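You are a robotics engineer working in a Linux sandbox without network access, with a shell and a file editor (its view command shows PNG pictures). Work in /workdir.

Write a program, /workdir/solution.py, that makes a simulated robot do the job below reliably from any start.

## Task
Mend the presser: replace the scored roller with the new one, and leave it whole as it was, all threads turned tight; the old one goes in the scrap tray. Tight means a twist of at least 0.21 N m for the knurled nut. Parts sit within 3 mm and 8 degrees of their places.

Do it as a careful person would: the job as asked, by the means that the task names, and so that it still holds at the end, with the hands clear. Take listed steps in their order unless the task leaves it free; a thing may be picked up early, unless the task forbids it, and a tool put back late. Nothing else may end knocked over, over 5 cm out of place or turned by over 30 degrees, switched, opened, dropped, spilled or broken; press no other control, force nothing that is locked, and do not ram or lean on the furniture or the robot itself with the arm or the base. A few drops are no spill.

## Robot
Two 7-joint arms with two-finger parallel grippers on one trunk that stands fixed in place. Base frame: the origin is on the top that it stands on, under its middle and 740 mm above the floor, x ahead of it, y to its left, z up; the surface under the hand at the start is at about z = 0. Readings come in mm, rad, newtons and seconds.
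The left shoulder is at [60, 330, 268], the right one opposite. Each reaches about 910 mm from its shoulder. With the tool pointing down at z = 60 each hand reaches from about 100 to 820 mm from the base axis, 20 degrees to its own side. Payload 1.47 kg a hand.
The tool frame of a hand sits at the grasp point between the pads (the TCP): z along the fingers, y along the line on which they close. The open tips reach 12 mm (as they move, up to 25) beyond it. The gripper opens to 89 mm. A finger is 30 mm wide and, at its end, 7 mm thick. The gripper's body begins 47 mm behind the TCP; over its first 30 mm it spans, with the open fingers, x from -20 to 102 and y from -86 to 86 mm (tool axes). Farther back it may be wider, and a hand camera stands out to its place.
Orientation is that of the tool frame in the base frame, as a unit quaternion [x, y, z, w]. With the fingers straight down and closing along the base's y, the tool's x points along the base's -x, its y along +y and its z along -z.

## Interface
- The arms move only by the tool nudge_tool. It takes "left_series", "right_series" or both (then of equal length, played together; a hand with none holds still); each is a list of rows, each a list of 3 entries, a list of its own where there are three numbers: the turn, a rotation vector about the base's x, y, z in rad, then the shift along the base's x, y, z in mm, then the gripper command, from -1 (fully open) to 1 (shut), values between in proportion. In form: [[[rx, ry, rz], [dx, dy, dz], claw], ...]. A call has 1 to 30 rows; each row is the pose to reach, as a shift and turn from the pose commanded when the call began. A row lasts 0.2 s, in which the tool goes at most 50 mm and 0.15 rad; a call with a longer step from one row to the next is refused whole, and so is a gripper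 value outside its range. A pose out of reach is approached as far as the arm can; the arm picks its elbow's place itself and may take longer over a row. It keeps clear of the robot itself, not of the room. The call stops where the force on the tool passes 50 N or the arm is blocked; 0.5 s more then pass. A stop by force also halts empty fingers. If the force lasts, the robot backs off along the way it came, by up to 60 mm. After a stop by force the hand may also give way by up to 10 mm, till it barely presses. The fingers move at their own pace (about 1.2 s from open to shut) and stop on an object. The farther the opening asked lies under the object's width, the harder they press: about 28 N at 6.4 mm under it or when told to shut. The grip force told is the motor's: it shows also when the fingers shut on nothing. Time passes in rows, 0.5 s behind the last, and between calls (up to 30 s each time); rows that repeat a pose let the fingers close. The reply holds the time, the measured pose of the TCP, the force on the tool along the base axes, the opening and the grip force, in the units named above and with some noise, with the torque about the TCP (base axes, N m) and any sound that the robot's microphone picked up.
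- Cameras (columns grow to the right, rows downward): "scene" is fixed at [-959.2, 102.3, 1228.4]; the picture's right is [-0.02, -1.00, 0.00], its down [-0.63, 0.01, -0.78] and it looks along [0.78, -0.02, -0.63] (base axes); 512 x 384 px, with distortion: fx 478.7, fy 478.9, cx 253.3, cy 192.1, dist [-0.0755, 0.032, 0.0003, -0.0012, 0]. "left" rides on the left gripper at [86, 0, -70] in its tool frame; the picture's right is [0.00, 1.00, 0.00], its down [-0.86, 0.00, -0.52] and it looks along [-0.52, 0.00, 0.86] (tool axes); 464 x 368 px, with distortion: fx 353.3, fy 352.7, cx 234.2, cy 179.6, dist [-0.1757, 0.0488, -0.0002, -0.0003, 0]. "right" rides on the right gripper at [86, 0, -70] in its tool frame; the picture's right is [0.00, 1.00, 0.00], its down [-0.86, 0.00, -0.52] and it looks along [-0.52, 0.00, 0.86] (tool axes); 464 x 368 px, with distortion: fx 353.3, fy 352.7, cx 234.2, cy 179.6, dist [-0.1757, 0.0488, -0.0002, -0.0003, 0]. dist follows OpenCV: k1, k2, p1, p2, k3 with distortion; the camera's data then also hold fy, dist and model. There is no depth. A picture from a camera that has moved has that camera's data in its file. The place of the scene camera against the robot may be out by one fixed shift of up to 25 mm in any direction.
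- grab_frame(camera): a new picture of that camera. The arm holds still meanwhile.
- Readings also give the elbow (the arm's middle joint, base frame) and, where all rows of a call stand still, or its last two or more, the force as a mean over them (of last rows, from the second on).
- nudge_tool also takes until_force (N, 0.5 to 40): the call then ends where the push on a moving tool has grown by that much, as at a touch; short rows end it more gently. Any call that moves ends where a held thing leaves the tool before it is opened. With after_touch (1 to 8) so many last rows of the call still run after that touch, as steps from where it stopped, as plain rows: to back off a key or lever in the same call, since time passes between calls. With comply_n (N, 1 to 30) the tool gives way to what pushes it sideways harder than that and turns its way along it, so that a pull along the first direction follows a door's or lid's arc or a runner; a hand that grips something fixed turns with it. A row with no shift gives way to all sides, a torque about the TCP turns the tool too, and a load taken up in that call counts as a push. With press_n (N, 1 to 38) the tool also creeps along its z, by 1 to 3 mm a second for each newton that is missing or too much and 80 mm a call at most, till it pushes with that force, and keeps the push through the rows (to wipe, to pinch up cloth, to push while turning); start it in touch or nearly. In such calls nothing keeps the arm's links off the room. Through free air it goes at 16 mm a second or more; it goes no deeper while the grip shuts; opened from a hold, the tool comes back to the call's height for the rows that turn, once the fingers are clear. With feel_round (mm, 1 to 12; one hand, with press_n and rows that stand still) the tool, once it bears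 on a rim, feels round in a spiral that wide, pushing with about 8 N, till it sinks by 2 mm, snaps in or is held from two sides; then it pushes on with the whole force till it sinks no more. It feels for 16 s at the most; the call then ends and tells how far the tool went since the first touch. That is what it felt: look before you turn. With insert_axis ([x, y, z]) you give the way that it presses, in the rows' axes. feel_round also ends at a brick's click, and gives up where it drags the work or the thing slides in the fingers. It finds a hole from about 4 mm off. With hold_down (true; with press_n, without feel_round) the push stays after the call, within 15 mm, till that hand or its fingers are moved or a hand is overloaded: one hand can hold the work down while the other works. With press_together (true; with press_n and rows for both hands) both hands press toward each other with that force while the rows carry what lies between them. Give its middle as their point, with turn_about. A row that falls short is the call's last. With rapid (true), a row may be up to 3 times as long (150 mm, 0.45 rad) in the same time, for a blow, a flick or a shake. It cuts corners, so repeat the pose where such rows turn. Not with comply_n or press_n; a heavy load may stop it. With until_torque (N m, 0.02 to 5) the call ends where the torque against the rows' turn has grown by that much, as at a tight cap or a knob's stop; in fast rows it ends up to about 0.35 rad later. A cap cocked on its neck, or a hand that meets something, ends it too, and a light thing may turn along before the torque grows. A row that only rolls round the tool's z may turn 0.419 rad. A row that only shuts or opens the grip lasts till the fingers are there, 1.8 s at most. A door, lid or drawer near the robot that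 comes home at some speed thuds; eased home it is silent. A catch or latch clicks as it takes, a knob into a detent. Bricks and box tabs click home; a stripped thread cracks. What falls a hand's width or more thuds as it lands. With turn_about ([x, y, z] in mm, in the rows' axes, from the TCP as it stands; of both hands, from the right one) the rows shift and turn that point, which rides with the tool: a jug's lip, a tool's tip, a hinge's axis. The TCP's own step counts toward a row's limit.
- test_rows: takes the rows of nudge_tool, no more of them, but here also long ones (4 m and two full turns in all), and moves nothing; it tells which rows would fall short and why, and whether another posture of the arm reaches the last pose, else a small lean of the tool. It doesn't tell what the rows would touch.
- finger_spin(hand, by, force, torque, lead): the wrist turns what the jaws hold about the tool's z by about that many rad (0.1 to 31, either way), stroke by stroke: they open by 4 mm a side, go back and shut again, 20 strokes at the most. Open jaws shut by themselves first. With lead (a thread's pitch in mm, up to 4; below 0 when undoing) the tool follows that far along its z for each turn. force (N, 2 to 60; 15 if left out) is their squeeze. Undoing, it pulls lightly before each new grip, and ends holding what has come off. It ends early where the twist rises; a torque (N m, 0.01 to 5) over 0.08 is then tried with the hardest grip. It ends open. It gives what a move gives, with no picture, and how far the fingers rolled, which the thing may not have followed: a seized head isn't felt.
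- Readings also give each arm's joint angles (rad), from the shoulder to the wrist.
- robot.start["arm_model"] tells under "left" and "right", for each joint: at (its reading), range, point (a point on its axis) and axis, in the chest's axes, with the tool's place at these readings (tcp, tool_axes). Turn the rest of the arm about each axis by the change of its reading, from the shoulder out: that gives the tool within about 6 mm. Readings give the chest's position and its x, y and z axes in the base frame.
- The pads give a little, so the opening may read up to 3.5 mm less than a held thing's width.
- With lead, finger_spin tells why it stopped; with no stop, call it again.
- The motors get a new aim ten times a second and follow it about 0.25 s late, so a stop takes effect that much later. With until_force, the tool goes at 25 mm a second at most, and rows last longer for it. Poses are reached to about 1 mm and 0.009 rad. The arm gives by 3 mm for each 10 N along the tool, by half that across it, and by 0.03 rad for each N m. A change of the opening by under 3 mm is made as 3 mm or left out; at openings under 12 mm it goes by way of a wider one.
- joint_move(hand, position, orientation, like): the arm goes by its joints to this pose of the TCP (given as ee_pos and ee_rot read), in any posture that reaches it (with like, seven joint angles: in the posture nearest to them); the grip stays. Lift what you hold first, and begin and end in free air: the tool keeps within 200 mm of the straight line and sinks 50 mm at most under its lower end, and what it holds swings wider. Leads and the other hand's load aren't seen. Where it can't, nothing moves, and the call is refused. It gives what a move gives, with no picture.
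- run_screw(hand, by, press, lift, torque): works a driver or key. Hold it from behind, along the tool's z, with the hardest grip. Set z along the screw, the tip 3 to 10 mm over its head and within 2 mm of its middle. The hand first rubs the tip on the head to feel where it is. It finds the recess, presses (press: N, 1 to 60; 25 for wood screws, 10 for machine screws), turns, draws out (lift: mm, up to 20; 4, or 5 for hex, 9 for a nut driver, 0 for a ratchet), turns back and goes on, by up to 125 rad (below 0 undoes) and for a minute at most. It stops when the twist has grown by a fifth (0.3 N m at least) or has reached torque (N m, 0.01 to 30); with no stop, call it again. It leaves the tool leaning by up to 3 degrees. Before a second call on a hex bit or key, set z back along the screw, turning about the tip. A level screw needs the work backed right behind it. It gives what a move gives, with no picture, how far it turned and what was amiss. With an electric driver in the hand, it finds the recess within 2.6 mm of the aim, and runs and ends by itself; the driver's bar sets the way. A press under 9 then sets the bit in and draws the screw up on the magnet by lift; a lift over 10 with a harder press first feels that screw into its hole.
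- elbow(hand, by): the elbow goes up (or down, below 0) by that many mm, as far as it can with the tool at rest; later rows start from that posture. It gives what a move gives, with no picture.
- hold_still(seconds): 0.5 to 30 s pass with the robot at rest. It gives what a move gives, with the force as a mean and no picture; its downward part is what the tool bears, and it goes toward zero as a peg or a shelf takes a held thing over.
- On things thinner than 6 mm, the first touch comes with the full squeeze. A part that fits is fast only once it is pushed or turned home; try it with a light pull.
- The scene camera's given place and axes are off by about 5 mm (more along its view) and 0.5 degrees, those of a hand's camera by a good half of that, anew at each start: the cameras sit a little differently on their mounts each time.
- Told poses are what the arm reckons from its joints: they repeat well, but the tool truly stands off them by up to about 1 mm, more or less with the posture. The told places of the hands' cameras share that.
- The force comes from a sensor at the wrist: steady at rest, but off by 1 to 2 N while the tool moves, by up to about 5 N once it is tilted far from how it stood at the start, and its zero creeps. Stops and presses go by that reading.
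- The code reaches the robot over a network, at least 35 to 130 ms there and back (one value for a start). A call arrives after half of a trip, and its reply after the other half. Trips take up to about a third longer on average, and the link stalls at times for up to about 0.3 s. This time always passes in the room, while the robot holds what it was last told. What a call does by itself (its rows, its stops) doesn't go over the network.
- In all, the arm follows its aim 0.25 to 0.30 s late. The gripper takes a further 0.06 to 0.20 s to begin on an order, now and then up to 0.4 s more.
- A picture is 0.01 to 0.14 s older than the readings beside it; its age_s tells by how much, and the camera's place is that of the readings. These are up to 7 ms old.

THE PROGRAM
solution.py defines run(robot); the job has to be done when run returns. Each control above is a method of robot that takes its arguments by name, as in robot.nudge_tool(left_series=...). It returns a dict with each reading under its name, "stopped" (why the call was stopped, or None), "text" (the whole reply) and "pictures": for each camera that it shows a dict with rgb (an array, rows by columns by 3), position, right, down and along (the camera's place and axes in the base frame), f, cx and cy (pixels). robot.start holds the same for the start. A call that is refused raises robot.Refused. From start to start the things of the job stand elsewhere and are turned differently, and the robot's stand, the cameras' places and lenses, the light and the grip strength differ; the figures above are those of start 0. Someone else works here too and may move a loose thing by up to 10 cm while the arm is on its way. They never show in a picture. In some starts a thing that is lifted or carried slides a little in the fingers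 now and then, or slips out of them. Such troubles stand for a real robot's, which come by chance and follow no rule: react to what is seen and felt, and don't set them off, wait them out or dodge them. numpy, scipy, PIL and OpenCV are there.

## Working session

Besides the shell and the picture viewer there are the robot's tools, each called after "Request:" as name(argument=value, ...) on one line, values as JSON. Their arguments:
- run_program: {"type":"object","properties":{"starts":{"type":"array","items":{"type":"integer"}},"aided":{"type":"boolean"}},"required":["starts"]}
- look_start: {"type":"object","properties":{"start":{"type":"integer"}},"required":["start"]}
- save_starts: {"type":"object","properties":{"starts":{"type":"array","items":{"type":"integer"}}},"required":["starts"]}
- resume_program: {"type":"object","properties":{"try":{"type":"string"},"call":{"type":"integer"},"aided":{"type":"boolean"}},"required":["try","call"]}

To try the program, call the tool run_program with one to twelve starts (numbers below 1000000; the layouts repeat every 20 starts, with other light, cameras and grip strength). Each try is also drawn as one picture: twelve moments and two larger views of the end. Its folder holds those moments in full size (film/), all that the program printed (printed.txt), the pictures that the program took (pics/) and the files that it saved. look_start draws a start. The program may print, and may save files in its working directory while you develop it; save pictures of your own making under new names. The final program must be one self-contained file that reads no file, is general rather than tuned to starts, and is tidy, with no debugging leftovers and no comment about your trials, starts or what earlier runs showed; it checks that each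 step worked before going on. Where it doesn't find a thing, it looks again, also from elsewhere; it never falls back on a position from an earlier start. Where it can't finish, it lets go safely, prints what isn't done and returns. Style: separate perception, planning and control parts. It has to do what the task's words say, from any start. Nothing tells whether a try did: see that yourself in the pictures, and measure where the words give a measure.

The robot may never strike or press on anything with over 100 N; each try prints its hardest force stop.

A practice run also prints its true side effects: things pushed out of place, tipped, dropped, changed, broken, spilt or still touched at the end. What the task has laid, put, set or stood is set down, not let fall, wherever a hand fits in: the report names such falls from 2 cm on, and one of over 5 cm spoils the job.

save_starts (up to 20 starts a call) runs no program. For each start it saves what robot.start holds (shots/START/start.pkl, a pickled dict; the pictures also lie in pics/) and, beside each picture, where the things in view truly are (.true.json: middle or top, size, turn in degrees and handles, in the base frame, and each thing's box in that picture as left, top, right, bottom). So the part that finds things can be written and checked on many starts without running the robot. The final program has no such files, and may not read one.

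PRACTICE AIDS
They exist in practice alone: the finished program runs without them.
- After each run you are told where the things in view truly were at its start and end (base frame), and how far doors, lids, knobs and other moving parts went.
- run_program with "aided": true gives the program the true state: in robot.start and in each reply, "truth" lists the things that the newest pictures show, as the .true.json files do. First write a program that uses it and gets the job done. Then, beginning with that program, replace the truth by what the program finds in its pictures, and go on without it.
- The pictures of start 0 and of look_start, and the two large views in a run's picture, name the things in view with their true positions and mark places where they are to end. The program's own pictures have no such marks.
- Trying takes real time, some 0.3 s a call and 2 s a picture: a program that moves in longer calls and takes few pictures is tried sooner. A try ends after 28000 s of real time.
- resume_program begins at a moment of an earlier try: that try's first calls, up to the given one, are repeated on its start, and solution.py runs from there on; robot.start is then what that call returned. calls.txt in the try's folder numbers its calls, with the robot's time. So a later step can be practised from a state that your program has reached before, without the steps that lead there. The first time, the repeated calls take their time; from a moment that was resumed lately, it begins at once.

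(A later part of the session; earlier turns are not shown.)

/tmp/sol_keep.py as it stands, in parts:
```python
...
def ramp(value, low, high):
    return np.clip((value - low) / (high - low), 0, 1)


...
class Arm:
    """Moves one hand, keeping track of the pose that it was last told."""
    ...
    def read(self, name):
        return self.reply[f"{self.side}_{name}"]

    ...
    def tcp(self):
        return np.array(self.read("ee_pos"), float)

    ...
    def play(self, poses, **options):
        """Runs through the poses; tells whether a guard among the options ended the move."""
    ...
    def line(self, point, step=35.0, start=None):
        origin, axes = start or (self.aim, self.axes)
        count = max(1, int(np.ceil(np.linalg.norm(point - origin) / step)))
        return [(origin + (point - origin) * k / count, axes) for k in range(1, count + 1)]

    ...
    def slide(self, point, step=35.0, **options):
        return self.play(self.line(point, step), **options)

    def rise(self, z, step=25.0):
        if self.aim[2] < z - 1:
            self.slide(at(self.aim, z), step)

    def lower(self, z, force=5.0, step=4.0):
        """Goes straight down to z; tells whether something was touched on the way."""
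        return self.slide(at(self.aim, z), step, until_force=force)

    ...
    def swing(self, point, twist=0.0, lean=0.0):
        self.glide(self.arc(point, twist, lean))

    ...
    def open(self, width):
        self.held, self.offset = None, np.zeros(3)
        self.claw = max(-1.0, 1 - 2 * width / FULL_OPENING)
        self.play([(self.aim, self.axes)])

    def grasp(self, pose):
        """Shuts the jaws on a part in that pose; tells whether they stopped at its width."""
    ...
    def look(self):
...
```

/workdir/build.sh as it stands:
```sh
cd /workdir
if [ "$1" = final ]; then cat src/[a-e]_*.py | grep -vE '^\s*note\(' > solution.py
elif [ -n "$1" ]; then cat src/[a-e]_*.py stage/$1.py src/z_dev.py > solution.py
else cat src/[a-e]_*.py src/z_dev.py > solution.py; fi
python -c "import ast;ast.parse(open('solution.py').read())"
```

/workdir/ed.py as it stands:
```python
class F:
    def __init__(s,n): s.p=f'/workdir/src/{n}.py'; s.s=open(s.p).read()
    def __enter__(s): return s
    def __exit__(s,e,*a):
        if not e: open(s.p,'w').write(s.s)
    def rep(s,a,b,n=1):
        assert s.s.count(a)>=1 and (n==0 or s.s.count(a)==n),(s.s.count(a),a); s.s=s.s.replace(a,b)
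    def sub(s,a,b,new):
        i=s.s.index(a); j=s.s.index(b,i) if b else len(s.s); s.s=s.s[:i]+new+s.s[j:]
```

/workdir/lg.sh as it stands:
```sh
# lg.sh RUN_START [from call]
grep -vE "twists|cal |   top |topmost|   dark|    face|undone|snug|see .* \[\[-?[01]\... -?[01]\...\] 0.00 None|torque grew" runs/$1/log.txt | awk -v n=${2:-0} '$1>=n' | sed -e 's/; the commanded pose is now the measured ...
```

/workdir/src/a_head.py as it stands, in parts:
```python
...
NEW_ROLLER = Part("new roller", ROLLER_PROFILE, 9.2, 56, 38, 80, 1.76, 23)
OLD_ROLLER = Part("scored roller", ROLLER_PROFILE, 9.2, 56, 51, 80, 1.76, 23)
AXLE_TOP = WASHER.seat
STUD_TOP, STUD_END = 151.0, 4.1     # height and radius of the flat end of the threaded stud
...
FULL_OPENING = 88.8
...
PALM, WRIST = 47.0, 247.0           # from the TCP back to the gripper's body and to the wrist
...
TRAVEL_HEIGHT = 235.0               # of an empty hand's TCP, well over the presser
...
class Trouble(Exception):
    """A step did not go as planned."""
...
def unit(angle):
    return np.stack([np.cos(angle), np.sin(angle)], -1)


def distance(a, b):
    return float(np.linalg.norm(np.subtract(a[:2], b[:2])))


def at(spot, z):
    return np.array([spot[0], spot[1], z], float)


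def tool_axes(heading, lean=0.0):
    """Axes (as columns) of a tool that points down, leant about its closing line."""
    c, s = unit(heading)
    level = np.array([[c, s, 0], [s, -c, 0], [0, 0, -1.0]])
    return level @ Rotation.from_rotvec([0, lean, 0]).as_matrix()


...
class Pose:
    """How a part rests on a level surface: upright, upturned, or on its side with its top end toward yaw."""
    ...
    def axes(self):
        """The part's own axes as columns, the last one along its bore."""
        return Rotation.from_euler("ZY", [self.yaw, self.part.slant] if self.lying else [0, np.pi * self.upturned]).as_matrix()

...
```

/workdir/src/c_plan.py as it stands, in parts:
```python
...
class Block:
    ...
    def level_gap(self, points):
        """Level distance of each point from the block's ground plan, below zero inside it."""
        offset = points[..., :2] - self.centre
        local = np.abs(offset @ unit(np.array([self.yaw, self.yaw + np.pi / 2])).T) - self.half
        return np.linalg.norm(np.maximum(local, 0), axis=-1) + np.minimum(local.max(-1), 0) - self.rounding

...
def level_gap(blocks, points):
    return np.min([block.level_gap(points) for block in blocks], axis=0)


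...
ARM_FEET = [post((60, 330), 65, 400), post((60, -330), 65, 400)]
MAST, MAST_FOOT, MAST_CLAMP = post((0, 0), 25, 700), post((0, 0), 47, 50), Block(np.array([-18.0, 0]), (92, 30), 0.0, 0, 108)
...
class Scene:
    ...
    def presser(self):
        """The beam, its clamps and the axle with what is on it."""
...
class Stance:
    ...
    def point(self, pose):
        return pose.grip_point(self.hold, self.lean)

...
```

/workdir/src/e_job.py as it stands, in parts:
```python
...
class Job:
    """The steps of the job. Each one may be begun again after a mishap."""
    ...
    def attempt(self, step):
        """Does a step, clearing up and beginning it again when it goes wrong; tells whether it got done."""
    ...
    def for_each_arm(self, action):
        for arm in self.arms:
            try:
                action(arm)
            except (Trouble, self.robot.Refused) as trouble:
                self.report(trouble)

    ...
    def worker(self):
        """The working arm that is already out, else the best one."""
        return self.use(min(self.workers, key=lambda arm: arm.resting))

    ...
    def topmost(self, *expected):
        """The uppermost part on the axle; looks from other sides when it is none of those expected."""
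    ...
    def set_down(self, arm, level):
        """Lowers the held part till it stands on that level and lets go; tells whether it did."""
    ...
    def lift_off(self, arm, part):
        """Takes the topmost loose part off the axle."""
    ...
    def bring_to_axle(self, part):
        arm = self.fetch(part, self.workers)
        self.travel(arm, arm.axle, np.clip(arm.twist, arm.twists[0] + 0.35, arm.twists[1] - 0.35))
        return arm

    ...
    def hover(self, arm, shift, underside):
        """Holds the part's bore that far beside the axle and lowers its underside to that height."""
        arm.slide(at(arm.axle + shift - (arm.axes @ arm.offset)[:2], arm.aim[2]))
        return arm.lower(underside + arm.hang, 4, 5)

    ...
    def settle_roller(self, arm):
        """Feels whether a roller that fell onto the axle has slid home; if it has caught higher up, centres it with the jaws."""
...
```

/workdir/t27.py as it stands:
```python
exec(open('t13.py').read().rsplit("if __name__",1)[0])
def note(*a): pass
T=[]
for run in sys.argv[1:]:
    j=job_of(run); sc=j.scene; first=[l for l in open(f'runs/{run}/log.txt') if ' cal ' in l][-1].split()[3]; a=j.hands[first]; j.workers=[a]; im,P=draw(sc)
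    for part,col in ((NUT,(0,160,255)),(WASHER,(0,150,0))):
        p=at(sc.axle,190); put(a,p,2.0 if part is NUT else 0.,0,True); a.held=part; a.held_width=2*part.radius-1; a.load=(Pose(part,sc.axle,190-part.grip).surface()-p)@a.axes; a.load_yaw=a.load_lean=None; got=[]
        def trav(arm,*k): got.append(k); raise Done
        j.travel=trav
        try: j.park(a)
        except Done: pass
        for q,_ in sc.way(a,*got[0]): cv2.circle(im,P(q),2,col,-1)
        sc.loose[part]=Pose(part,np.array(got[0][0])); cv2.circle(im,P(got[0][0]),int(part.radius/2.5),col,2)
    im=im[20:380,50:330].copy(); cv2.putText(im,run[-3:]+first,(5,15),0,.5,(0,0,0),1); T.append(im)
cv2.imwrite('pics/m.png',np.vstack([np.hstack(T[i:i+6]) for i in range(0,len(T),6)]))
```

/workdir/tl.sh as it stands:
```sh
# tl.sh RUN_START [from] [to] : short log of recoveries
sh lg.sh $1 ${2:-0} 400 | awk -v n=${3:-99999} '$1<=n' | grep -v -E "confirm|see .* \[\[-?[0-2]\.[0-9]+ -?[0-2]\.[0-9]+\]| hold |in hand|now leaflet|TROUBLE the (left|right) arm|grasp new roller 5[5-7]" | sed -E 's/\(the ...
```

```bash
cd /workdir && for s in 100 112; do sh tl.sh 042_start$s 225 | grep -E "STEP|now roller|TROUBLE|grasp" | cut -c1-60 | tr '\n' ';'; echo; done
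cat > /tmp/x.py <<'EOF'
from ed import F
with F('c_plan') as f:
    f.rep("cramp = sum(np.maximum(0, 200 - block.level_gap(spots)) for block in ARM_FEET + [MAST])","cramp = np.maximum(0, 200 - level_gap(ARM_FEET + [MAST], spots))")
    f.rep('''    def crowding(self, arm, poses):''','''    def awkwardness(self, poses):
        """How awkward it would be to drop a part on a way: high up, or over the presser's nooks."""
        points = np.array([point for point, _ in poses])
        steps = np.linalg.norm(np.diff(points[:, :2], axis=0), axis=-1)
        return 0.01 * np.sum(points[:, 2] - points[:, 2].min()) + 0.2 * steps @ ramp(-level_gap(self.presser(), points[1:]), -70, -10)

    def crowding(self, arm, poses):''')
with F('e_job') as f:
    f.rep('''            heights = np.array([point[2] for point, _ in way])
''','')
    f.rep("0.01 * (heights - heights.min()).sum() + (3","self.scene.awkwardness(way) + (3")
    f.rep("if distance(arm.aim, arm.base) < 200:","if distance(arm.aim, arm.base) < 200 and abs(arm.lean) > 0.1:")
EOF
PYTHONPATH=. python /tmp/x.py; time OMP_NUM_THREADS=1 python t27.py 039_start100 039_start101 039_start102 039_start103 039_start105 039_start106 039_start107 039_start110 040_start116 040_start112 040_start113 040_start119
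```

```text
243 389s STEP round 0;251 399s     now roller [259 81 91] tilt 0;267 430s STEP round 1;291 470s STEP round 2;315 511s STEP round 3;339 550s STEP round 4;
236 410s STEP round 0;244 420s     now roller [176 190 91] tilt 0;264 459s STEP round 1;292 507s STEP round 2;320 555s STEP round 3;348 602s STEP round 4;
real	2m35.818s
user	2m30.052s
sys	0m7.596s
```

View /workdir/pics/m.png

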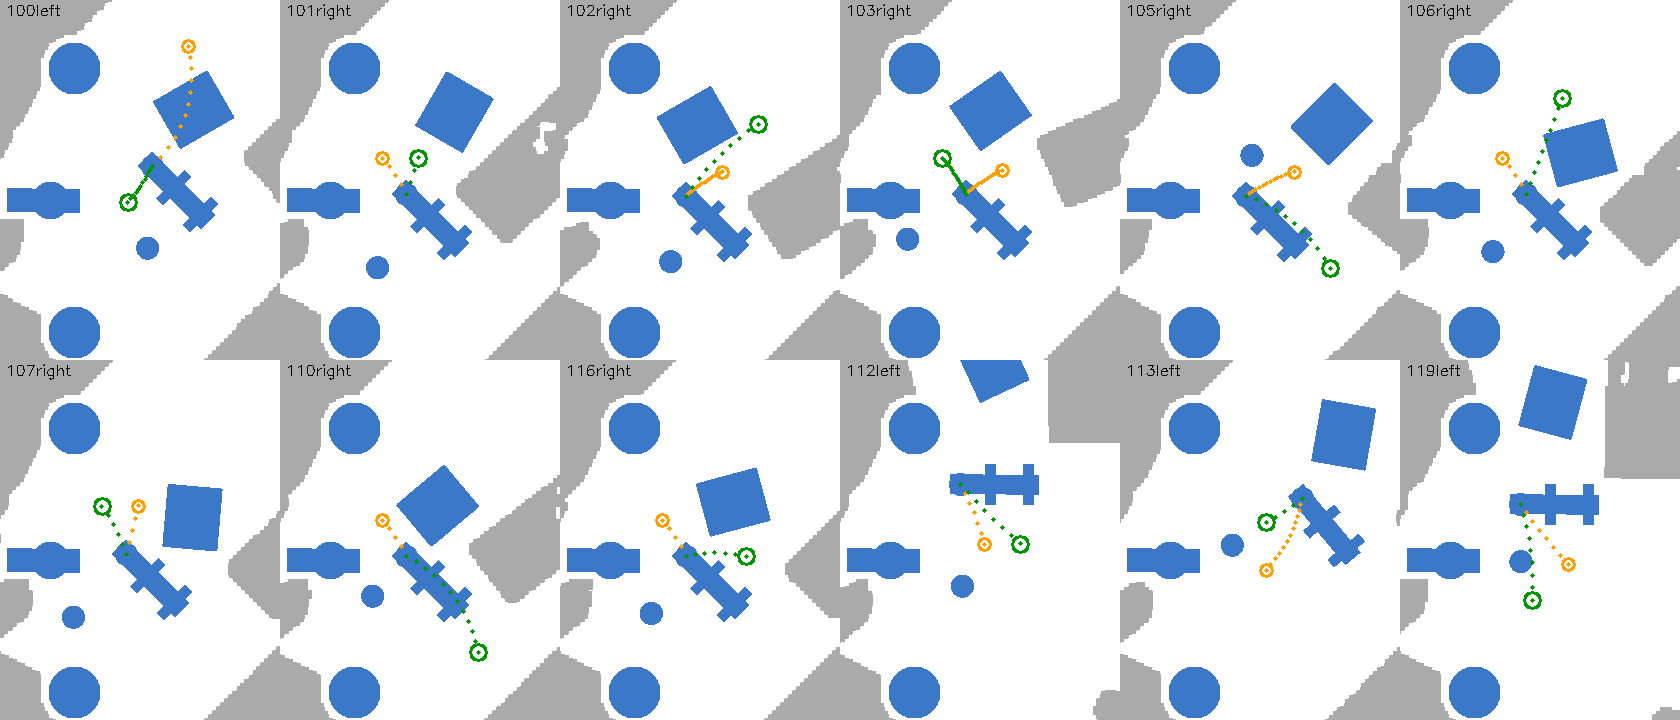

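```bash
cd /workdir && cat > /tmp/x.py <<'EOF'
from ed import F
with F('c_plan') as f:
    f.sub('    def awkwardness(self','    def crowding(self','')
    f.sub('''    length = np.linalg.norm(spots - arm.aim''','''    bare = (spots''','''    spot_costs = 0.15 * np.maximum(0, 130 - room) + 0.5 * np.maximum(0, 75 - gaps) + 0.3 * cramp
    for end in (arm.aim[:2], scene.axle):
        over_things = ramp(-level_gap(blocks, np.linspace(spots, end, 12)), -70, -10).mean(0)
        spot_costs += (0.05 + 0.1 * over_things) * np.linalg.norm(spots - end, axis=-1)
''')
with F('e_job') as f:
    f.rep('''            crowding = self.scene.crowding(arm, way + arm.line(at(spot, arm.hang_at''','''            heights = np.array([point[2] for point, _ in way])
            crowding = self.scene.crowding(arm, way + arm.line(at(spot, arm.hang_at''')
    f.rep("self.scene.awkwardness(way) + (3","0.01 * (heights - heights.min()).sum() + (3")
EOF
PYTHONPATH=. python /tmp/x.py; time OMP_NUM_THREADS=1 python t27.py 039_start100 039_start101 039_start102 039_start103 039_start105 039_start106 039_start107 039_start110 040_start116 040_start112 040_start113 040_start119; grep -n -A6 "now roller \[1[89].* 16[0-9]" runs/037_start63/log.txt | cut -c1-120 | head -12
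cat > stage/hung.py <<'EOF'

def run(robot):
    job = Job(robot); arm = min(job.arms, key=lambda a: distance(a.aim, (188, 10))); arm.axle = job.scene.axle = arm.aim[:2]
    def show(): print([t for t in robot.r.grab_frame(camera=arm.side)['truth'] if t['name'] == 'roller'], arm.tcp)
    show(); job.settle_roller(arm); show()
EOF
sh build.sh hung
```

```text
354:837 1314s     now roller [184.00 28.00 163.00] tilt 40 was [454.00 -86.00 35.00]
355-837 1314s    top 109 0.17 -0.17
356-837 1314s topmost new roller
357-841 1319s TROUBLE the hand met something above the scored roller
358:847 1327s     now roller [191.00 27.00 164.00] tilt 36 was [184.00 28.00 163.00]
359-847 1327s    top 108 0.13 -0.19
360-847 1327s topmost new roller
361-851 1334s TROUBLE the hand met something above the scored roller
362-857 1343s    top 108 0.13 -0.19
363-857 1343s topmost new roller
364-861 1349s TROUBLE the hand met something above the scored roller
real	1m55.619s
user	1m49.465s
sys	0m8.131s
```

View /workdir/pics/m.png

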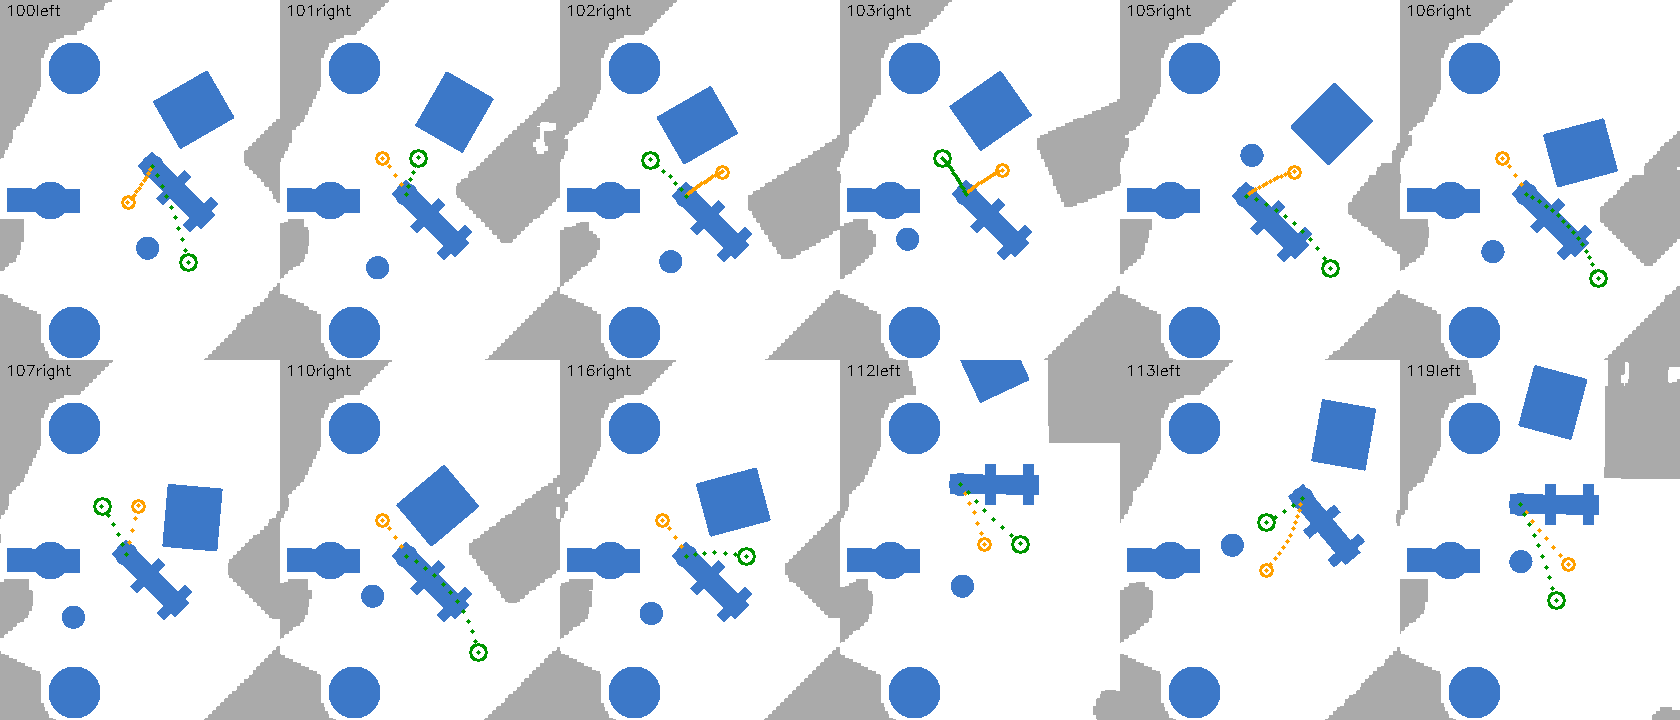

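```bash
cd /workdir && cat > /tmp/x.py <<'EOF'
from ed import F
with F('e_job') as f:
    f.sub('    def settle_roller(self','    def fit_roller','''    def roller_is_home(self, arm):
        """Feels whether a roller that fell onto the axle has slid down; one that hangs on the stud is laid on the table."""
        for turn in (0, 1, -1):
            arm.open(FULL_OPENING)
            arm.swing(at(arm.axle, TRAVEL_HEIGHT), np.clip(arm.mid_twist + turn, *arm.twists))
            home = not arm.lower(STUD_TOP - PALM + 8)
            if not home and arm.tcp[2] < STUD_TOP + 15 and arm.grasp(Pose(NEW_ROLLER, arm.axle, AXLE_TOP - 5)):
                arm.rise(arm.over_stud, 6)
                self.park(arm)
                return False
            arm.open(FULL_OPENING)
            arm.rise(TRAVEL_HEIGHT, 15)
            if home:
                return self.topmost(None, NEW_ROLLER) is NEW_ROLLER
        raise Trouble("the new roller hangs askew on the stud")

''')
    f.rep('''is NEW_ROLLER:
            self.settle_roller(self.worker())
''','''is NEW_ROLLER and self.roller_is_home(self.worker()):
''')
EOF
PYTHONPATH=. python /tmp/x.py; cat > stage/hung.py <<'EOF'

def run(robot):
    job = Job(robot); arm = min(job.arms, key=lambda a: distance(a.aim, (188, 10))); arm.axle = job.scene.axle = arm.aim[:2]; arm.twists = (-2.1, 2.1)
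    def show(*a): print([t for t in robot.r.grab_frame(camera=arm.side)['truth'] if t['name'] == 'roller'], arm.tcp, arm.read('grip_width'))
    def park(arm):
        show(); arm.swing(at((330, -260), arm.aim[2]), 0); print(job.set_down(arm, 0))
    job.topmost = show; job.park = park
    show(); print(job.roller_is_home(arm)); show()
EOF
sh build.sh hung
```

```text
(no output)
```

Request:
resume_program(try="runs/037_start63", call=837, aided=true)

```text
start 63: the program ran to its end; ended at 1336 s after 9 calls; force stops 0; side effects: none; picture: runs/043_start63/film.png
truly, at the start (base frame, mm): roller middle [39.0, -100.0, 35.0], turned 76.0 degrees; retaining washer middle [188.0, 10.0, 131.0], turned -135.0 degrees; knurled nut middle [188.0, 10.0, 144.0], turned -135.0 degrees; scored roller middle [188.0, 10.0, 91.0], turned -135.0 degrees; scrap top [249.0, 219.0, 4.0], turned -143.0 degrees; leaflet middle [589.0, 151.0, 133.0], turned -155.0 degrees; scrap tray middle [249.0, 219.0, 20.0], turned -143.0 degrees
truly, at the end (base frame, mm): roller middle [55.0, -52.0, 25.0], turned 135.0 degrees; retaining washer middle [398.0, -169.0, 4.0], turned 168.0 degrees; knurled nut middle [278.0, 70.0, 9.0], turned -150.0 degrees; scored roller middle [247.0, 221.0, 39.0], turned 142.0 degrees; scrap top [249.0, 219.0, 4.0], turned -143.0 degrees; scrap tray middle [249.0, 219.0, 20.0], turned -143.0 degrees
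[{'name': 'roller', 'centre': [55.0, -52.0, 25.0], 'size': [58.0, 58.0, 70.0], 'yaw': 135.0, 'tilt': 101, 'foot_top_z': [-17.0, 66.0]}] [187.8   9.9 235.1] 88.4
[{'name': 'roller', 'centre': [55.0, -52.0, 25.0], 'size': [58.0, 58.0, 70.0], 'yaw': 135.0, 'tilt': 101, 'foot_top_z': [-17.0, 66.0]}] [188.2  10.  234.6] 88.4
False
[{'name': 'roller', 'centre': [55.0, -52.0, 25.0], 'size': [58.0, 58.0, 70.0], 'yaw': 135.0, 'tilt': 101, 'foot_top_z': [-17.0, 66.0]}] [188.2  10.  234.6] 88.4
```

```bash
cd /workdir && cat > stage/hang.py <<'EOF'

def run(robot):
    """dev: hooks the new roller on the stud's tip and has it fitted from there"""
    job = Job(robot); rng = np.random.default_rng(1)
    for name, step in job.steps()[:4]: job.attempt(step)
    arm = job.bring_to_axle(NEW_ROLLER)
    for k in range(4):
        note('STEP', 'round %d' % k)
        arm.swing(at(arm.axle, arm.aim[2]), (0, 1.5, -0.8, 0.5)[k]); job.hover(arm, 0, 137); h, hang = arm.heading, arm.hang; sign = (-1, -1, 1, 1)[k]
        arm.play([(at(arm.axle + sign * 3.5 * s * unit(h), 137) - hang * tool_axes(h, sign * 0.64 * s)[:, 2], tool_axes(h, sign * 0.64 * s)) for s in np.linspace(0, 1, 20)])
        arm.open(88); arm.slide(arm.aim - 60 * arm.axes[:, 2], 6); arm.rise(250, 10); arm.look()
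        print(k, job.attempt(job.fit_roller)); arm = job.worker(); arm.look()
        if k < 3: job.lift_off(arm, OLD_ROLLER); arm.held = NEW_ROLLER
    job.for_each_arm(Arm.rest)
EOF
sh build.sh hang
```

```text
(no output)
```

Request:
run_program(starts=[100,111], aided=true)

```text
start 100: the program ran to its end; ended at 1003 s after 625 calls; force stops 0; side effects: none; picture: runs/044_start100/film.png
truly, at the start (base frame, mm): roller middle [239.0, -132.0, 35.0], turned 88.0 degrees; retaining washer middle [259.0, 81.0, 131.0], turned -135.0 degrees; knurled nut middle [259.0, 81.0, 144.0], turned -135.0 degrees; scored roller middle [259.0, 81.0, 91.0], turned -135.0 degrees; scrap top [363.0, 221.0, 4.0], turned -151.0 degrees; scrap tray middle [363.0, 221.0, 20.0], turned -151.0 degrees
truly, at the end (base frame, mm): roller middle [258.0, 81.0, 91.0], turned 139.0 degrees; retaining washer middle [349.0, -160.0, 4.0], turned -153.0 degrees; knurled nut middle [199.0, -9.0, 9.0], turned -169.0 degrees; scored roller middle [362.0, 223.0, 39.0], turned -128.0 degrees; scrap top [363.0, 221.0, 4.0], turned -151.0 degrees
0 True
Trouble: the new roller hangs askew on the stud.
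Trouble: the new roller slipped from the hand.
1 True
2 True
Trouble: the new roller hangs askew on the stud.
Trouble: the new roller hangs askew on the stud.
3 True

start 111: the program ran to its end; ended at 1487 s after 1000 calls; force stops 0; side effects: none; picture: runs/044_start111/film.png
truly, at the start (base frame, mm): roller middle [266.0, -132.0, 35.0], turned 55.0 degrees; retaining washer middle [259.0, 81.0, 131.0], turned -135.0 degrees; knurled nut middle [259.0, 81.0, 144.0], turned -135.0 degrees; scored roller middle [259.0, 81.0, 91.0], turned -135.0 degrees; scrap top [268.0, 251.0, 4.0], turned -109.0 degrees
truly, at the end (base frame, mm): roller middle [258.0, 81.0, 91.0], turned 136.0 degrees; retaining washer middle [200.0, -10.0, 4.0], turned 139.0 degrees; knurled nut middle [410.0, 170.0, 9.0], turned -125.0 degrees; scored roller middle [266.0, 252.0, 39.0], turned -168.0 degrees; scrap top [268.0, 251.0, 4.0], turned -109.0 degrees
0 True
Trouble: the new roller hangs askew on the stud.
1 True
2 True
Trouble: the new roller could not be picked up.
Trouble: the new roller could not be picked up.
Trouble: the new roller could not be picked up.
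Trouble: the new roller could not be picked up.
3 True
```

```bash
cd /workdir && sh tl.sh 044_start100 225 | grep -E "STEP|now roller|in hand|TROUBLE|grasp|park" | cut -c1-70 | sed -E 's/ +/ /g' | tr '\n' ';'; echo; echo; n=$(grep "STEP round 3" runs/044_start111/log.txt | cut -d' ' -f1); sh lg.sh 044_start111 $n 400 | grep -v "> elbow" | cut -c1-120 | head -60
```

```text
243 383s STEP round 0;252 398s now roller [270 68 164] tilt 36;261 413s park NR [228 -98] 0.00 0.00 43 6.92;275 430s now roller [224 -80 35] tilt 0;301 470s now roller [259 80 91] tilt 0;310 488s STEP round 1;319 505s now roller [273 90 163] tilt 37;331 526s grasp NR 60;337 541s grasp NR 60;339 544s TROUBLE the NR hangs askew on the stud;344 552s now roller [266 93 164] tilt 31;355 572s park NR [228 -98] 0.00 0.00 45 10;369 590s now roller [225 -96 35] tilt 0;383 609s TROUBLE the NR slipped from the hand;390 619s now roller [228 -77 35] tilt 0;427 672s now roller [259 81 91] tilt 0;436 690s STEP round 2;445 706s now roller [262 99 163] tilt 39;467 743s park NR [228 -98] 0.00 0.00 44 6.92;481 761s now roller [237 -119 35] tilt 0;492 774s now roller [164 -73 35] tilt 0;533 828s now roller [259 81 91] tilt 0;542 847s STEP round 3;551 862s now roller [244 87 164] tilt 34;560 877s grasp NR 60;566 890s grasp NR 61;573 902s TROUBLE the NR hangs askew on the stud;582 920s grasp NR 61;588 933s grasp NR 62;595 945s TROUBLE the NR hangs askew on the stud;604 963s grasp NR 60;610 976s grasp NR 59;621 998s now roller [258 81 91] tilt 0;

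500 867s STEP round 3
509 884s     now roller [243.00 88.00 164.00] tilt 37 was [259.00 81.00 91.00]
509 884s   crowded left [258.92 80.62] 0.18 0.00
519 896s search new roller 0.51 [[541.13 -62.22] 0.00 2.28]
523 903s closer new roller 0.36 [[483.97 -1.12] 0.00 2.17]
527 911s search new roller 0.55 [[543.24 121.45] 0.00 -2.56]
531 919s closer new roller 0.59 [[498.99 -181.95] 0.00 0.32]
535 927s search new roller 1.00 [[201.60 83.72] 0.00 None]
558 932s stance new roller left -2.62 0.00 0.00 38.74 4.24 [201.60 83.72] 3
564 946s see new roller None
570 954s search new roller 1.00 [[226.31 116.55] 0.00 None]
572 959s stance new roller right 1.05 -0.17 0.00 48.86 0.00 [226.31 116.55] 16
577 968s see new roller None
584 976s search new roller 1.00 [[218.66 72.75] 0.00 None]
612 981s stance new roller right -0.79 0.00 0.00 92.42 0.00 [218.66 72.75] 16
617 993s see new roller None
623 1000s search new roller 1.00 [[220.37 88.75] 0.00 None]
624 1000s stance new roller right 1.83 -0.30 0.00 54.15 0.00 [220.37 88.75] 16
629 1012s see new roller None
636 1020s search new roller 1.00 [[220.43 83.61] 0.00 None]
637 1020s stance new roller right 1.83 -0.30 0.00 125.98 0.00 [220.43 83.61] 16
642 1032s see new roller None
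649 1040s search new roller 1.00 [[220.22 84.75] 0.00 None]
650 1040s stance new roller right 1.31 0.00 0.00 143.06 0.00 [220.22 84.75] 16
655 1048s see new roller None
656 1050s TROUBLE the new roller could not be picked up
666 1064s search new roller 1.00 [[220.22 84.38] 0.00 None]
667 1064s stance new roller right 2.36 0.00 0.00 148.58 0.00 [220.22 84.38] 16
672 1075s see new roller None
678 1082s search new roller 1.00 [[220.65 84.50] 0.00 None]
683 1088s stance new roller left 0.79 0.00 15 174.07 33.90 [220.65 84.50] 16
684 1090s   crowded left [220.65 84.50 38.00] 0.79 0.00
689 1096s see new roller None
695 1103s search new roller 1.00 [[215.44 110.87] 0.00 None]
696 1103s stance new roller left -2.62 0.00 0.00 36.22 35.79 [215.44 110.87] 16
697 1106s   crowded left [215.44 110.87 38.00] -2.62 0.00
702 1114s see new roller None
708 1122s search new roller 1.00 [[216.90 100.90] 0.00 None]
710 1127s stance new roller right 1.31 -0.17 0.00 94.59 0.00 [216.90 100.90] 16
715 1136s see new roller None
722 1144s search new roller 1.00 [[222.06 78.93] 0.00 None]
740 1149s stance new roller left -1.31 0.50 0.00 216.87 0.00 [222.06 78.93] 16
745 1160s see new roller None
751 1167s search new roller 1.00 [[214.98 112.89] 0.00 None]
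753 1172s stance new roller right 0.79 0.00 0.00 97.98 0.00 [214.98 112.89] 16
758 1181s see new roller None
759 1183s TROUBLE the new roller could not be picked up
769 1197s search new roller 1.00 [[223.72 83.84] 50.00 None]
770 1197s stance new roller right 1.83 0.00 0.00 -13.56 0.00 [223.72 83.84] 16
775 1207s see new roller None
781 1214s search new roller 1.00 [[220.97 90.22] 0.00 None]
787 1219s stance new roller right -1.31 0.00 0.00 206.09 0.00 [220.97 90.22] 16
790 1228s   elbow right [-0.28 -0.40 1.33 2.08 0.42 1.19 0.98] [-0.05 -0.20 1.19 2.10 0.21 1.13 1.14] [0.07 -0.26 -0.20]
793 1230s see new roller None
799 1236s search new roller 1.00 [[220.33 82.06] 0.00 None]
807 1242s stance new roller right -0.79 0.00 15 220.51 0.00 [220.33 82.06] 16
812 1252s see new roller None
818 1258s search new roller 1.00 [[220.41 85.94] 0.00 None]
819 1258s stance new roller right -1.83 0.00 0.00 189.03 0.00 [220.41 85.94] 16
824 1268s see new roller None
```

```bash
cd /workdir && cat > /tmp/x.py <<'EOF'
from ed import F
with F('e_job') as f:
    f.rep('''            if not home and arm.tcp[2] < STUD_TOP + 15 and arm.grasp(Pose(NEW_ROLLER, arm.axle, AXLE_TOP - 5)):''','''            if not home and arm.tcp[2] < STUD_TOP + 15 and arm.grasp(Pose(NEW_ROLLER, arm.axle, AXLE_TOP - 5, arm.heading)):''')
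    f.rep('''        if self.topmost(None, NEW_ROLLER) is NEW_ROLLER and self.roller_is_home(self.worker()):
''','''        fell_at_axle = distance(self.scene.last_seen.get(NEW_ROLLER, MAST.centre), self.scene.axle) < 40
        if (self.topmost(None, NEW_ROLLER) or fell_at_axle) and self.roller_is_home(self.worker()):
''')
EOF
PYTHONPATH=. python /tmp/x.py; sh build.sh
```

```text
(no output)
```

Request:
run_program(starts=[140,141,142,143,145,146,147,150,152,153,156,159])

```text
start 140: the program ran to its end; ended at 729 s after 416 calls; force stops 0; side effects: none; picture: runs/045_start140/film.png
truly, at the start (base frame, mm): roller middle [239.0, -132.0, 35.0], turned 88.0 degrees; retaining washer middle [259.0, 81.0, 131.0], turned -135.0 degrees; knurled nut middle [259.0, 81.0, 144.0], turned -135.0 degrees; scored roller middle [259.0, 81.0, 91.0], turned -135.0 degrees; scrap top [363.0, 221.0, 4.0], turned -151.0 degrees; scrap tray middle [363.0, 221.0, 20.0], turned -151.0 degrees; leaflet middle [688.0, 175.0, 133.0], turned -137.0 degrees
truly, at the end (base frame, mm): roller middle [259.0, 81.0, 91.0], turned 110.0 degrees; retaining washer middle [259.0, 80.0, 131.0], turned -146.0 degrees; knurled nut middle [259.0, 81.0, 144.0], turned -172.0 degrees; scored roller middle [361.0, 221.0, 39.0], turned -132.0 degrees; scrap top [363.0, 221.0, 4.0], turned -151.0 degrees
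Trouble: the knurled nut slipped from the hand.
The nut is tightened with 0.37 N m.

start 141: the program ran to its end; ended at 768 s after 512 calls; force stops 0; side effects: none; picture: runs/045_start141/film.png
truly, at the start (base frame, mm): roller middle [116.0, -169.0, 35.0], turned -19.0 degrees; retaining washer middle [188.0, 10.0, 131.0], turned -135.0 degrees; knurled nut middle [188.0, 10.0, 144.0], turned -135.0 degrees; scored roller middle [188.0, 10.0, 91.0], turned -135.0 degrees; scrap top [309.0, 215.0, 4.0], turned -119.0 degrees; leaflet middle [521.0, 99.0, 133.0], turned -136.0 degrees; scrap tray middle [309.0, 215.0, 20.0], turned -119.0 degrees
truly, at the end (base frame, mm): roller middle [376.0, -355.0, 26.0], turned 53.0 degrees; retaining washer middle [128.0, 129.0, 4.0], turned 167.0 degrees; knurled nut middle [218.0, 100.0, 9.0], turned -141.0 degrees; scored roller middle [307.0, 215.0, 39.0], turned -82.0 degrees
Trouble: the new roller slipped from the hand.
Trouble: the right hand met something on its way.
Trouble: the right hand met something on its way.
Trouble: the right hand met something on its way.
Trouble: the right hand met something on its way.
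Trouble: the right hand met something on its way.
Not done: fitting the new roller; refitting the washer; refitting and tightening the nut.

start 142: the program ran to its end; ended at 737 s after 457 calls; force stops 0; side effects: none; picture: runs/045_start142/film.png
truly, at the start (base frame, mm): roller middle [147.0, -152.0, 35.0], turned 127.0 degrees; retaining washer middle [188.0, 10.0, 131.0], turned -135.0 degrees; knurled nut middle [188.0, 10.0, 144.0], turned -135.0 degrees; scored roller middle [188.0, 10.0, 91.0], turned -135.0 degrees; scrap top [214.0, 188.0, 4.0], turned -149.0 degrees; leaflet middle [555.0, 41.0, 133.0], turned -146.0 degrees; scrap tray middle [214.0, 188.0, 20.0], turned -149.0 degrees
truly, at the end (base frame, mm): roller middle [188.0, 10.0, 91.0], turned 137.0 degrees; retaining washer middle [189.0, 10.0, 131.0], turned 158.0 degrees; knurled nut middle [188.0, 10.0, 144.0], turned -141.0 degrees; scored roller middle [214.0, 188.0, 39.0], turned 137.0 degrees; scrap top [214.0, 188.0, 4.0], turned -149.0 degrees
The nut is tightened with 0.40 N m.

start 143: the program ran to its end; ended at 860 s after 481 calls; force stops 0; side effects: none; picture: runs/045_start143/film.png
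truly, at the start (base frame, mm): roller middle [39.0, -100.0, 35.0], turned 76.0 degrees; retaining washer middle [188.0, 10.0, 131.0], turned -135.0 degrees; knurled nut middle [188.0, 10.0, 144.0], turned -135.0 degrees; scored roller middle [188.0, 10.0, 91.0], turned -135.0 degrees; scrap top [249.0, 219.0, 4.0], turned -143.0 degrees; leaflet middle [589.0, 151.0, 133.0], turned -155.0 degrees; scrap tray middle [249.0, 219.0, 20.0], turned -143.0 degrees
truly, at the end (base frame, mm): roller middle [188.0, 9.0, 91.0], turned 99.0 degrees; retaining washer middle [188.0, 10.0, 131.0], turned -40.0 degrees; knurled nut middle [188.0, 10.0, 144.0], turned -79.0 degrees; scored roller middle [246.0, 222.0, 39.0], turned 157.0 degrees; scrap top [249.0, 219.0, 4.0], turned -143.0 degrees
The nut is tightened with 0.39 N m.

start 145: the program ran to its end; ended at 736 s after 405 calls; force stops 0; side effects: none; picture: runs/045_start145/film.png
truly, at the start (base frame, mm): roller middle [205.0, 115.0, 35.0], turned 179.0 degrees; retaining washer middle [188.0, 10.0, 131.0], turned -135.0 degrees; knurled nut middle [188.0, 10.0, 144.0], turned -135.0 degrees; scored roller middle [188.0, 10.0, 91.0], turned -135.0 degrees; scrap top [403.0, 191.0, 4.0], turned -136.0 degrees; leaflet middle [632.0, 78.0, 133.0], turned -129.0 degrees; scrap tray middle [403.0, 191.0, 20.0], turned -136.0 degrees
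truly, at the end (base frame, mm): roller middle [188.0, 10.0, 91.0], turned 173.0 degrees; retaining washer middle [188.0, 11.0, 131.0], turned -151.0 degrees; knurled nut middle [188.0, 10.0, 144.0], turned -67.0 degrees; scored roller middle [403.0, 191.0, 39.0], turned -109.0 degrees; scrap top [403.0, 191.0, 4.0], turned -136.0 degrees
The nut is tightened with 0.39 N m.

start 146: the program ran to its end; ended at 760 s after 436 calls; force stops 0; side effects: none; picture: runs/045_start146/film.png
truly, at the start (base frame, mm): roller middle [103.0, -132.0, 35.0], turned -146.0 degrees; retaining washer middle [188.0, 10.0, 131.0], turned -135.0 degrees; knurled nut middle [188.0, 10.0, 144.0], turned -135.0 degrees; scored roller middle [188.0, 10.0, 91.0], turned -135.0 degrees; scrap top [323.0, 117.0, 4.0], turned -166.0 degrees; scrap tray middle [323.0, 117.0, 20.0], turned -166.0 degrees; leaflet middle [574.0, 40.0, 133.0], turned -135.0 degrees
truly, at the end (base frame, mm): roller middle [188.0, 10.0, 91.0], turned -131.0 degrees; retaining washer middle [188.0, 10.0, 131.0], turned 129.0 degrees; knurled nut middle [188.0, 10.0, 144.0], turned 67.0 degrees; scored roller middle [322.0, 114.0, 39.0], turned -110.0 degrees; scrap top [323.0, 117.0, 4.0], turned -166.0 degrees
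The nut is tightened with 0.50 N m.

start 147: the program ran to its end; ended at 808 s after 613 calls; force stops 0; side effects: none; picture: runs/045_start147/film.png
truly, at the start (base frame, mm): roller middle [58.0, -144.0, 35.0], turned 129.0 degrees; retaining washer middle [188.0, 10.0, 131.0], turned -135.0 degrees; knurled nut middle [188.0, 10.0, 144.0], turned -135.0 degrees; scored roller middle [188.0, 10.0, 91.0], turned -135.0 degrees; scrap top [354.0, 105.0, 4.0], turned -95.0 degrees; scrap tray middle [354.0, 105.0, 20.0], turned -95.0 degrees; leaflet middle [642.0, 58.0, 133.0], turned -135.0 degrees
truly, at the end (base frame, mm): roller middle [188.0, 10.0, 91.0], turned 96.0 degrees; retaining washer middle [189.0, 10.0, 131.0], turned 155.0 degrees; knurled nut middle [188.0, 10.0, 144.0], turned -97.0 degrees; scored roller middle [352.0, 109.0, 39.0], turned -124.0 degrees; scrap top [354.0, 105.0, 4.0], turned -95.0 degrees
The nut is tightened with 0.39 N m.

start 150: the program ran to its end; ended at 841 s after 436 calls; force stops 0; side effects: none; picture: runs/045_start150/film.png
truly, at the start (base frame, mm): roller middle [109.0, -88.0, 35.0], turned -164.0 degrees; retaining washer middle [188.0, 10.0, 131.0], turned -135.0 degrees; knurled nut middle [188.0, 10.0, 144.0], turned -135.0 degrees; scored roller middle [188.0, 10.0, 91.0], turned -135.0 degrees; scrap top [267.0, 135.0, 4.0], turned -139.0 degrees; leaflet middle [556.0, 86.0, 133.0], turned -142.0 degrees; scrap tray middle [267.0, 135.0, 20.0], turned -139.0 degrees
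truly, at the end (base frame, mm): roller middle [188.0, 10.0, 91.0], turned -152.0 degrees; retaining washer middle [188.0, 10.0, 131.0], turned -166.0 degrees; knurled nut middle [188.0, 10.0, 144.0], turned 23.0 degrees; scored roller middle [268.0, 132.0, 39.0], turned -89.0 degrees; scrap top [267.0, 135.0, 4.0], turned -139.0 degrees
The nut is tightened with 0.41 N m.

start 152: the program ran to its end; ended at 696 s after 387 calls; force stops 0; side effects: none; picture: runs/045_start152/film.png
truly, at the start (base frame, mm): roller middle [177.0, -65.0, 35.0], turned 35.0 degrees; retaining washer middle [176.0, 190.0, 131.0], turned -90.0 degrees; knurled nut middle [176.0, 190.0, 144.0], turned -90.0 degrees; scored roller middle [176.0, 190.0, 91.0], turned -90.0 degrees; scrap top [256.0, 486.0, 4.0], turned -65.0 degrees; leaflet middle [486.0, 501.0, 133.0], turned -89.0 degrees; scrap tray middle [256.0, 486.0, 20.0], turned -65.0 degrees
truly, at the end (base frame, mm): roller middle [176.0, 190.0, 91.0], turned 56.0 degrees; retaining washer middle [176.0, 189.0, 131.0], turned -99.0 degrees; knurled nut middle [176.0, 190.0, 144.0], turned 55.0 degrees; scored roller middle [257.0, 485.0, 39.0], turned 4.0 degrees; scrap top [256.0, 486.0, 4.0], turned -65.0 degrees; scrap tray middle [256.0, 486.0, 20.0], turned -65.0 degrees
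Trouble: the knurled nut slipped from the hand.
The nut is tightened with 0.46 N m.

start 153: the program ran to its end; ended at 711 s after 400 calls; force stops 0; side effects: none; picture: runs/045_start153/film.png
truly, at the start (base frame, mm): roller middle [151.0, 34.0, 35.0], turned -78.0 degrees; retaining washer middle [330.0, 151.0, 131.0], turned -135.0 degrees; knurled nut middle [330.0, 151.0, 144.0], turned -135.0 degrees; scored roller middle [330.0, 151.0, 91.0], turned -135.0 degrees; scrap top [433.0, 312.0, 4.0], turned -102.0 degrees; scrap tray middle [433.0, 312.0, 20.0], turned -102.0 degrees
truly, at the end (base frame, mm): roller middle [330.0, 151.0, 91.0], turned -93.0 degrees; retaining washer middle [329.0, 152.0, 131.0], turned 168.0 degrees; knurled nut middle [330.0, 151.0, 144.0], turned -73.0 degrees; spindle grease tin middle [193.0, -504.0, 33.0], turned -121.0 degrees
The nut is tightened with 0.40 N m.

start 156: the program ran to its end; ended at 2570 s after 1289 calls; force stops 0; side effects: none; picture: runs/045_start156/film.png
truly, at the start (base frame, mm): roller middle [102.0, -128.0, 35.0], turned 28.0 degrees; retaining washer middle [188.0, 10.0, 131.0], turned -135.0 degrees; knurled nut middle [188.0, 10.0, 144.0], turned -135.0 degrees; scored roller middle [188.0, 10.0, 91.0], turned -135.0 degrees; scrap top [306.0, 146.0, 4.0], turned -166.0 degrees; scrap tray middle [306.0, 146.0, 20.0], turned -166.0 degrees
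truly, at the end (base frame, mm): roller middle [102.0, -128.0, 35.0], turned 28.0 degrees; retaining washer middle [338.0, 10.0, 4.0], turned -134.0 degrees; knurled nut middle [173.0, 87.0, 9.0], turned -167.0 degrees; scored roller middle [307.0, 146.0, 39.0], turned -139.0 degrees; scrap top [306.0, 146.0, 4.0], turned -166.0 degrees
Trouble: the knurled nut slipped from the hand.
Trouble: the new roller was not found.
Trouble: the new roller was not found.
Trouble: the new roller was not found.
Trouble: the new roller was not found.
Trouble: the new roller was not found.
Trouble: the new roller was not found.
Not done: fitting the new roller; refitting the washer; refitting and tightening the nut.

start 159: the program ran to its end; ended at 761 s after 436 calls; force stops 0; side effects: none; picture: runs/045_start159/film.png
truly, at the start (base frame, mm): roller middle [179.0, -3.0, 35.0], turned -157.0 degrees; retaining washer middle [176.0, 140.0, 131.0], turned -90.0 degrees; knurled nut middle [176.0, 140.0, 144.0], turned -90.0 degrees; scored roller middle [176.0, 140.0, 91.0], turned -90.0 degrees; leaflet middle [488.0, 408.0, 133.0], turned -91.0 degrees; scrap tray middle [259.0, 400.0, 20.0], turned -104.0 degrees
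truly, at the end (base frame, mm): roller middle [176.0, 140.0, 91.0], turned -146.0 degrees; retaining washer middle [176.0, 139.0, 131.0], turned -90.0 degrees; knurled nut middle [176.0, 140.0, 144.0], turned -42.0 degrees; scored roller middle [257.0, 399.0, 39.0], turned 20.0 degrees; scrap tray middle [259.0, 400.0, 20.0], turned -104.0 degrees; leaflet middle [488.0, 408.0, 133.0], turned -91.0 degrees
Trouble: the new roller slipped from the hand.
The nut is tightened with 0.45 N m.
```

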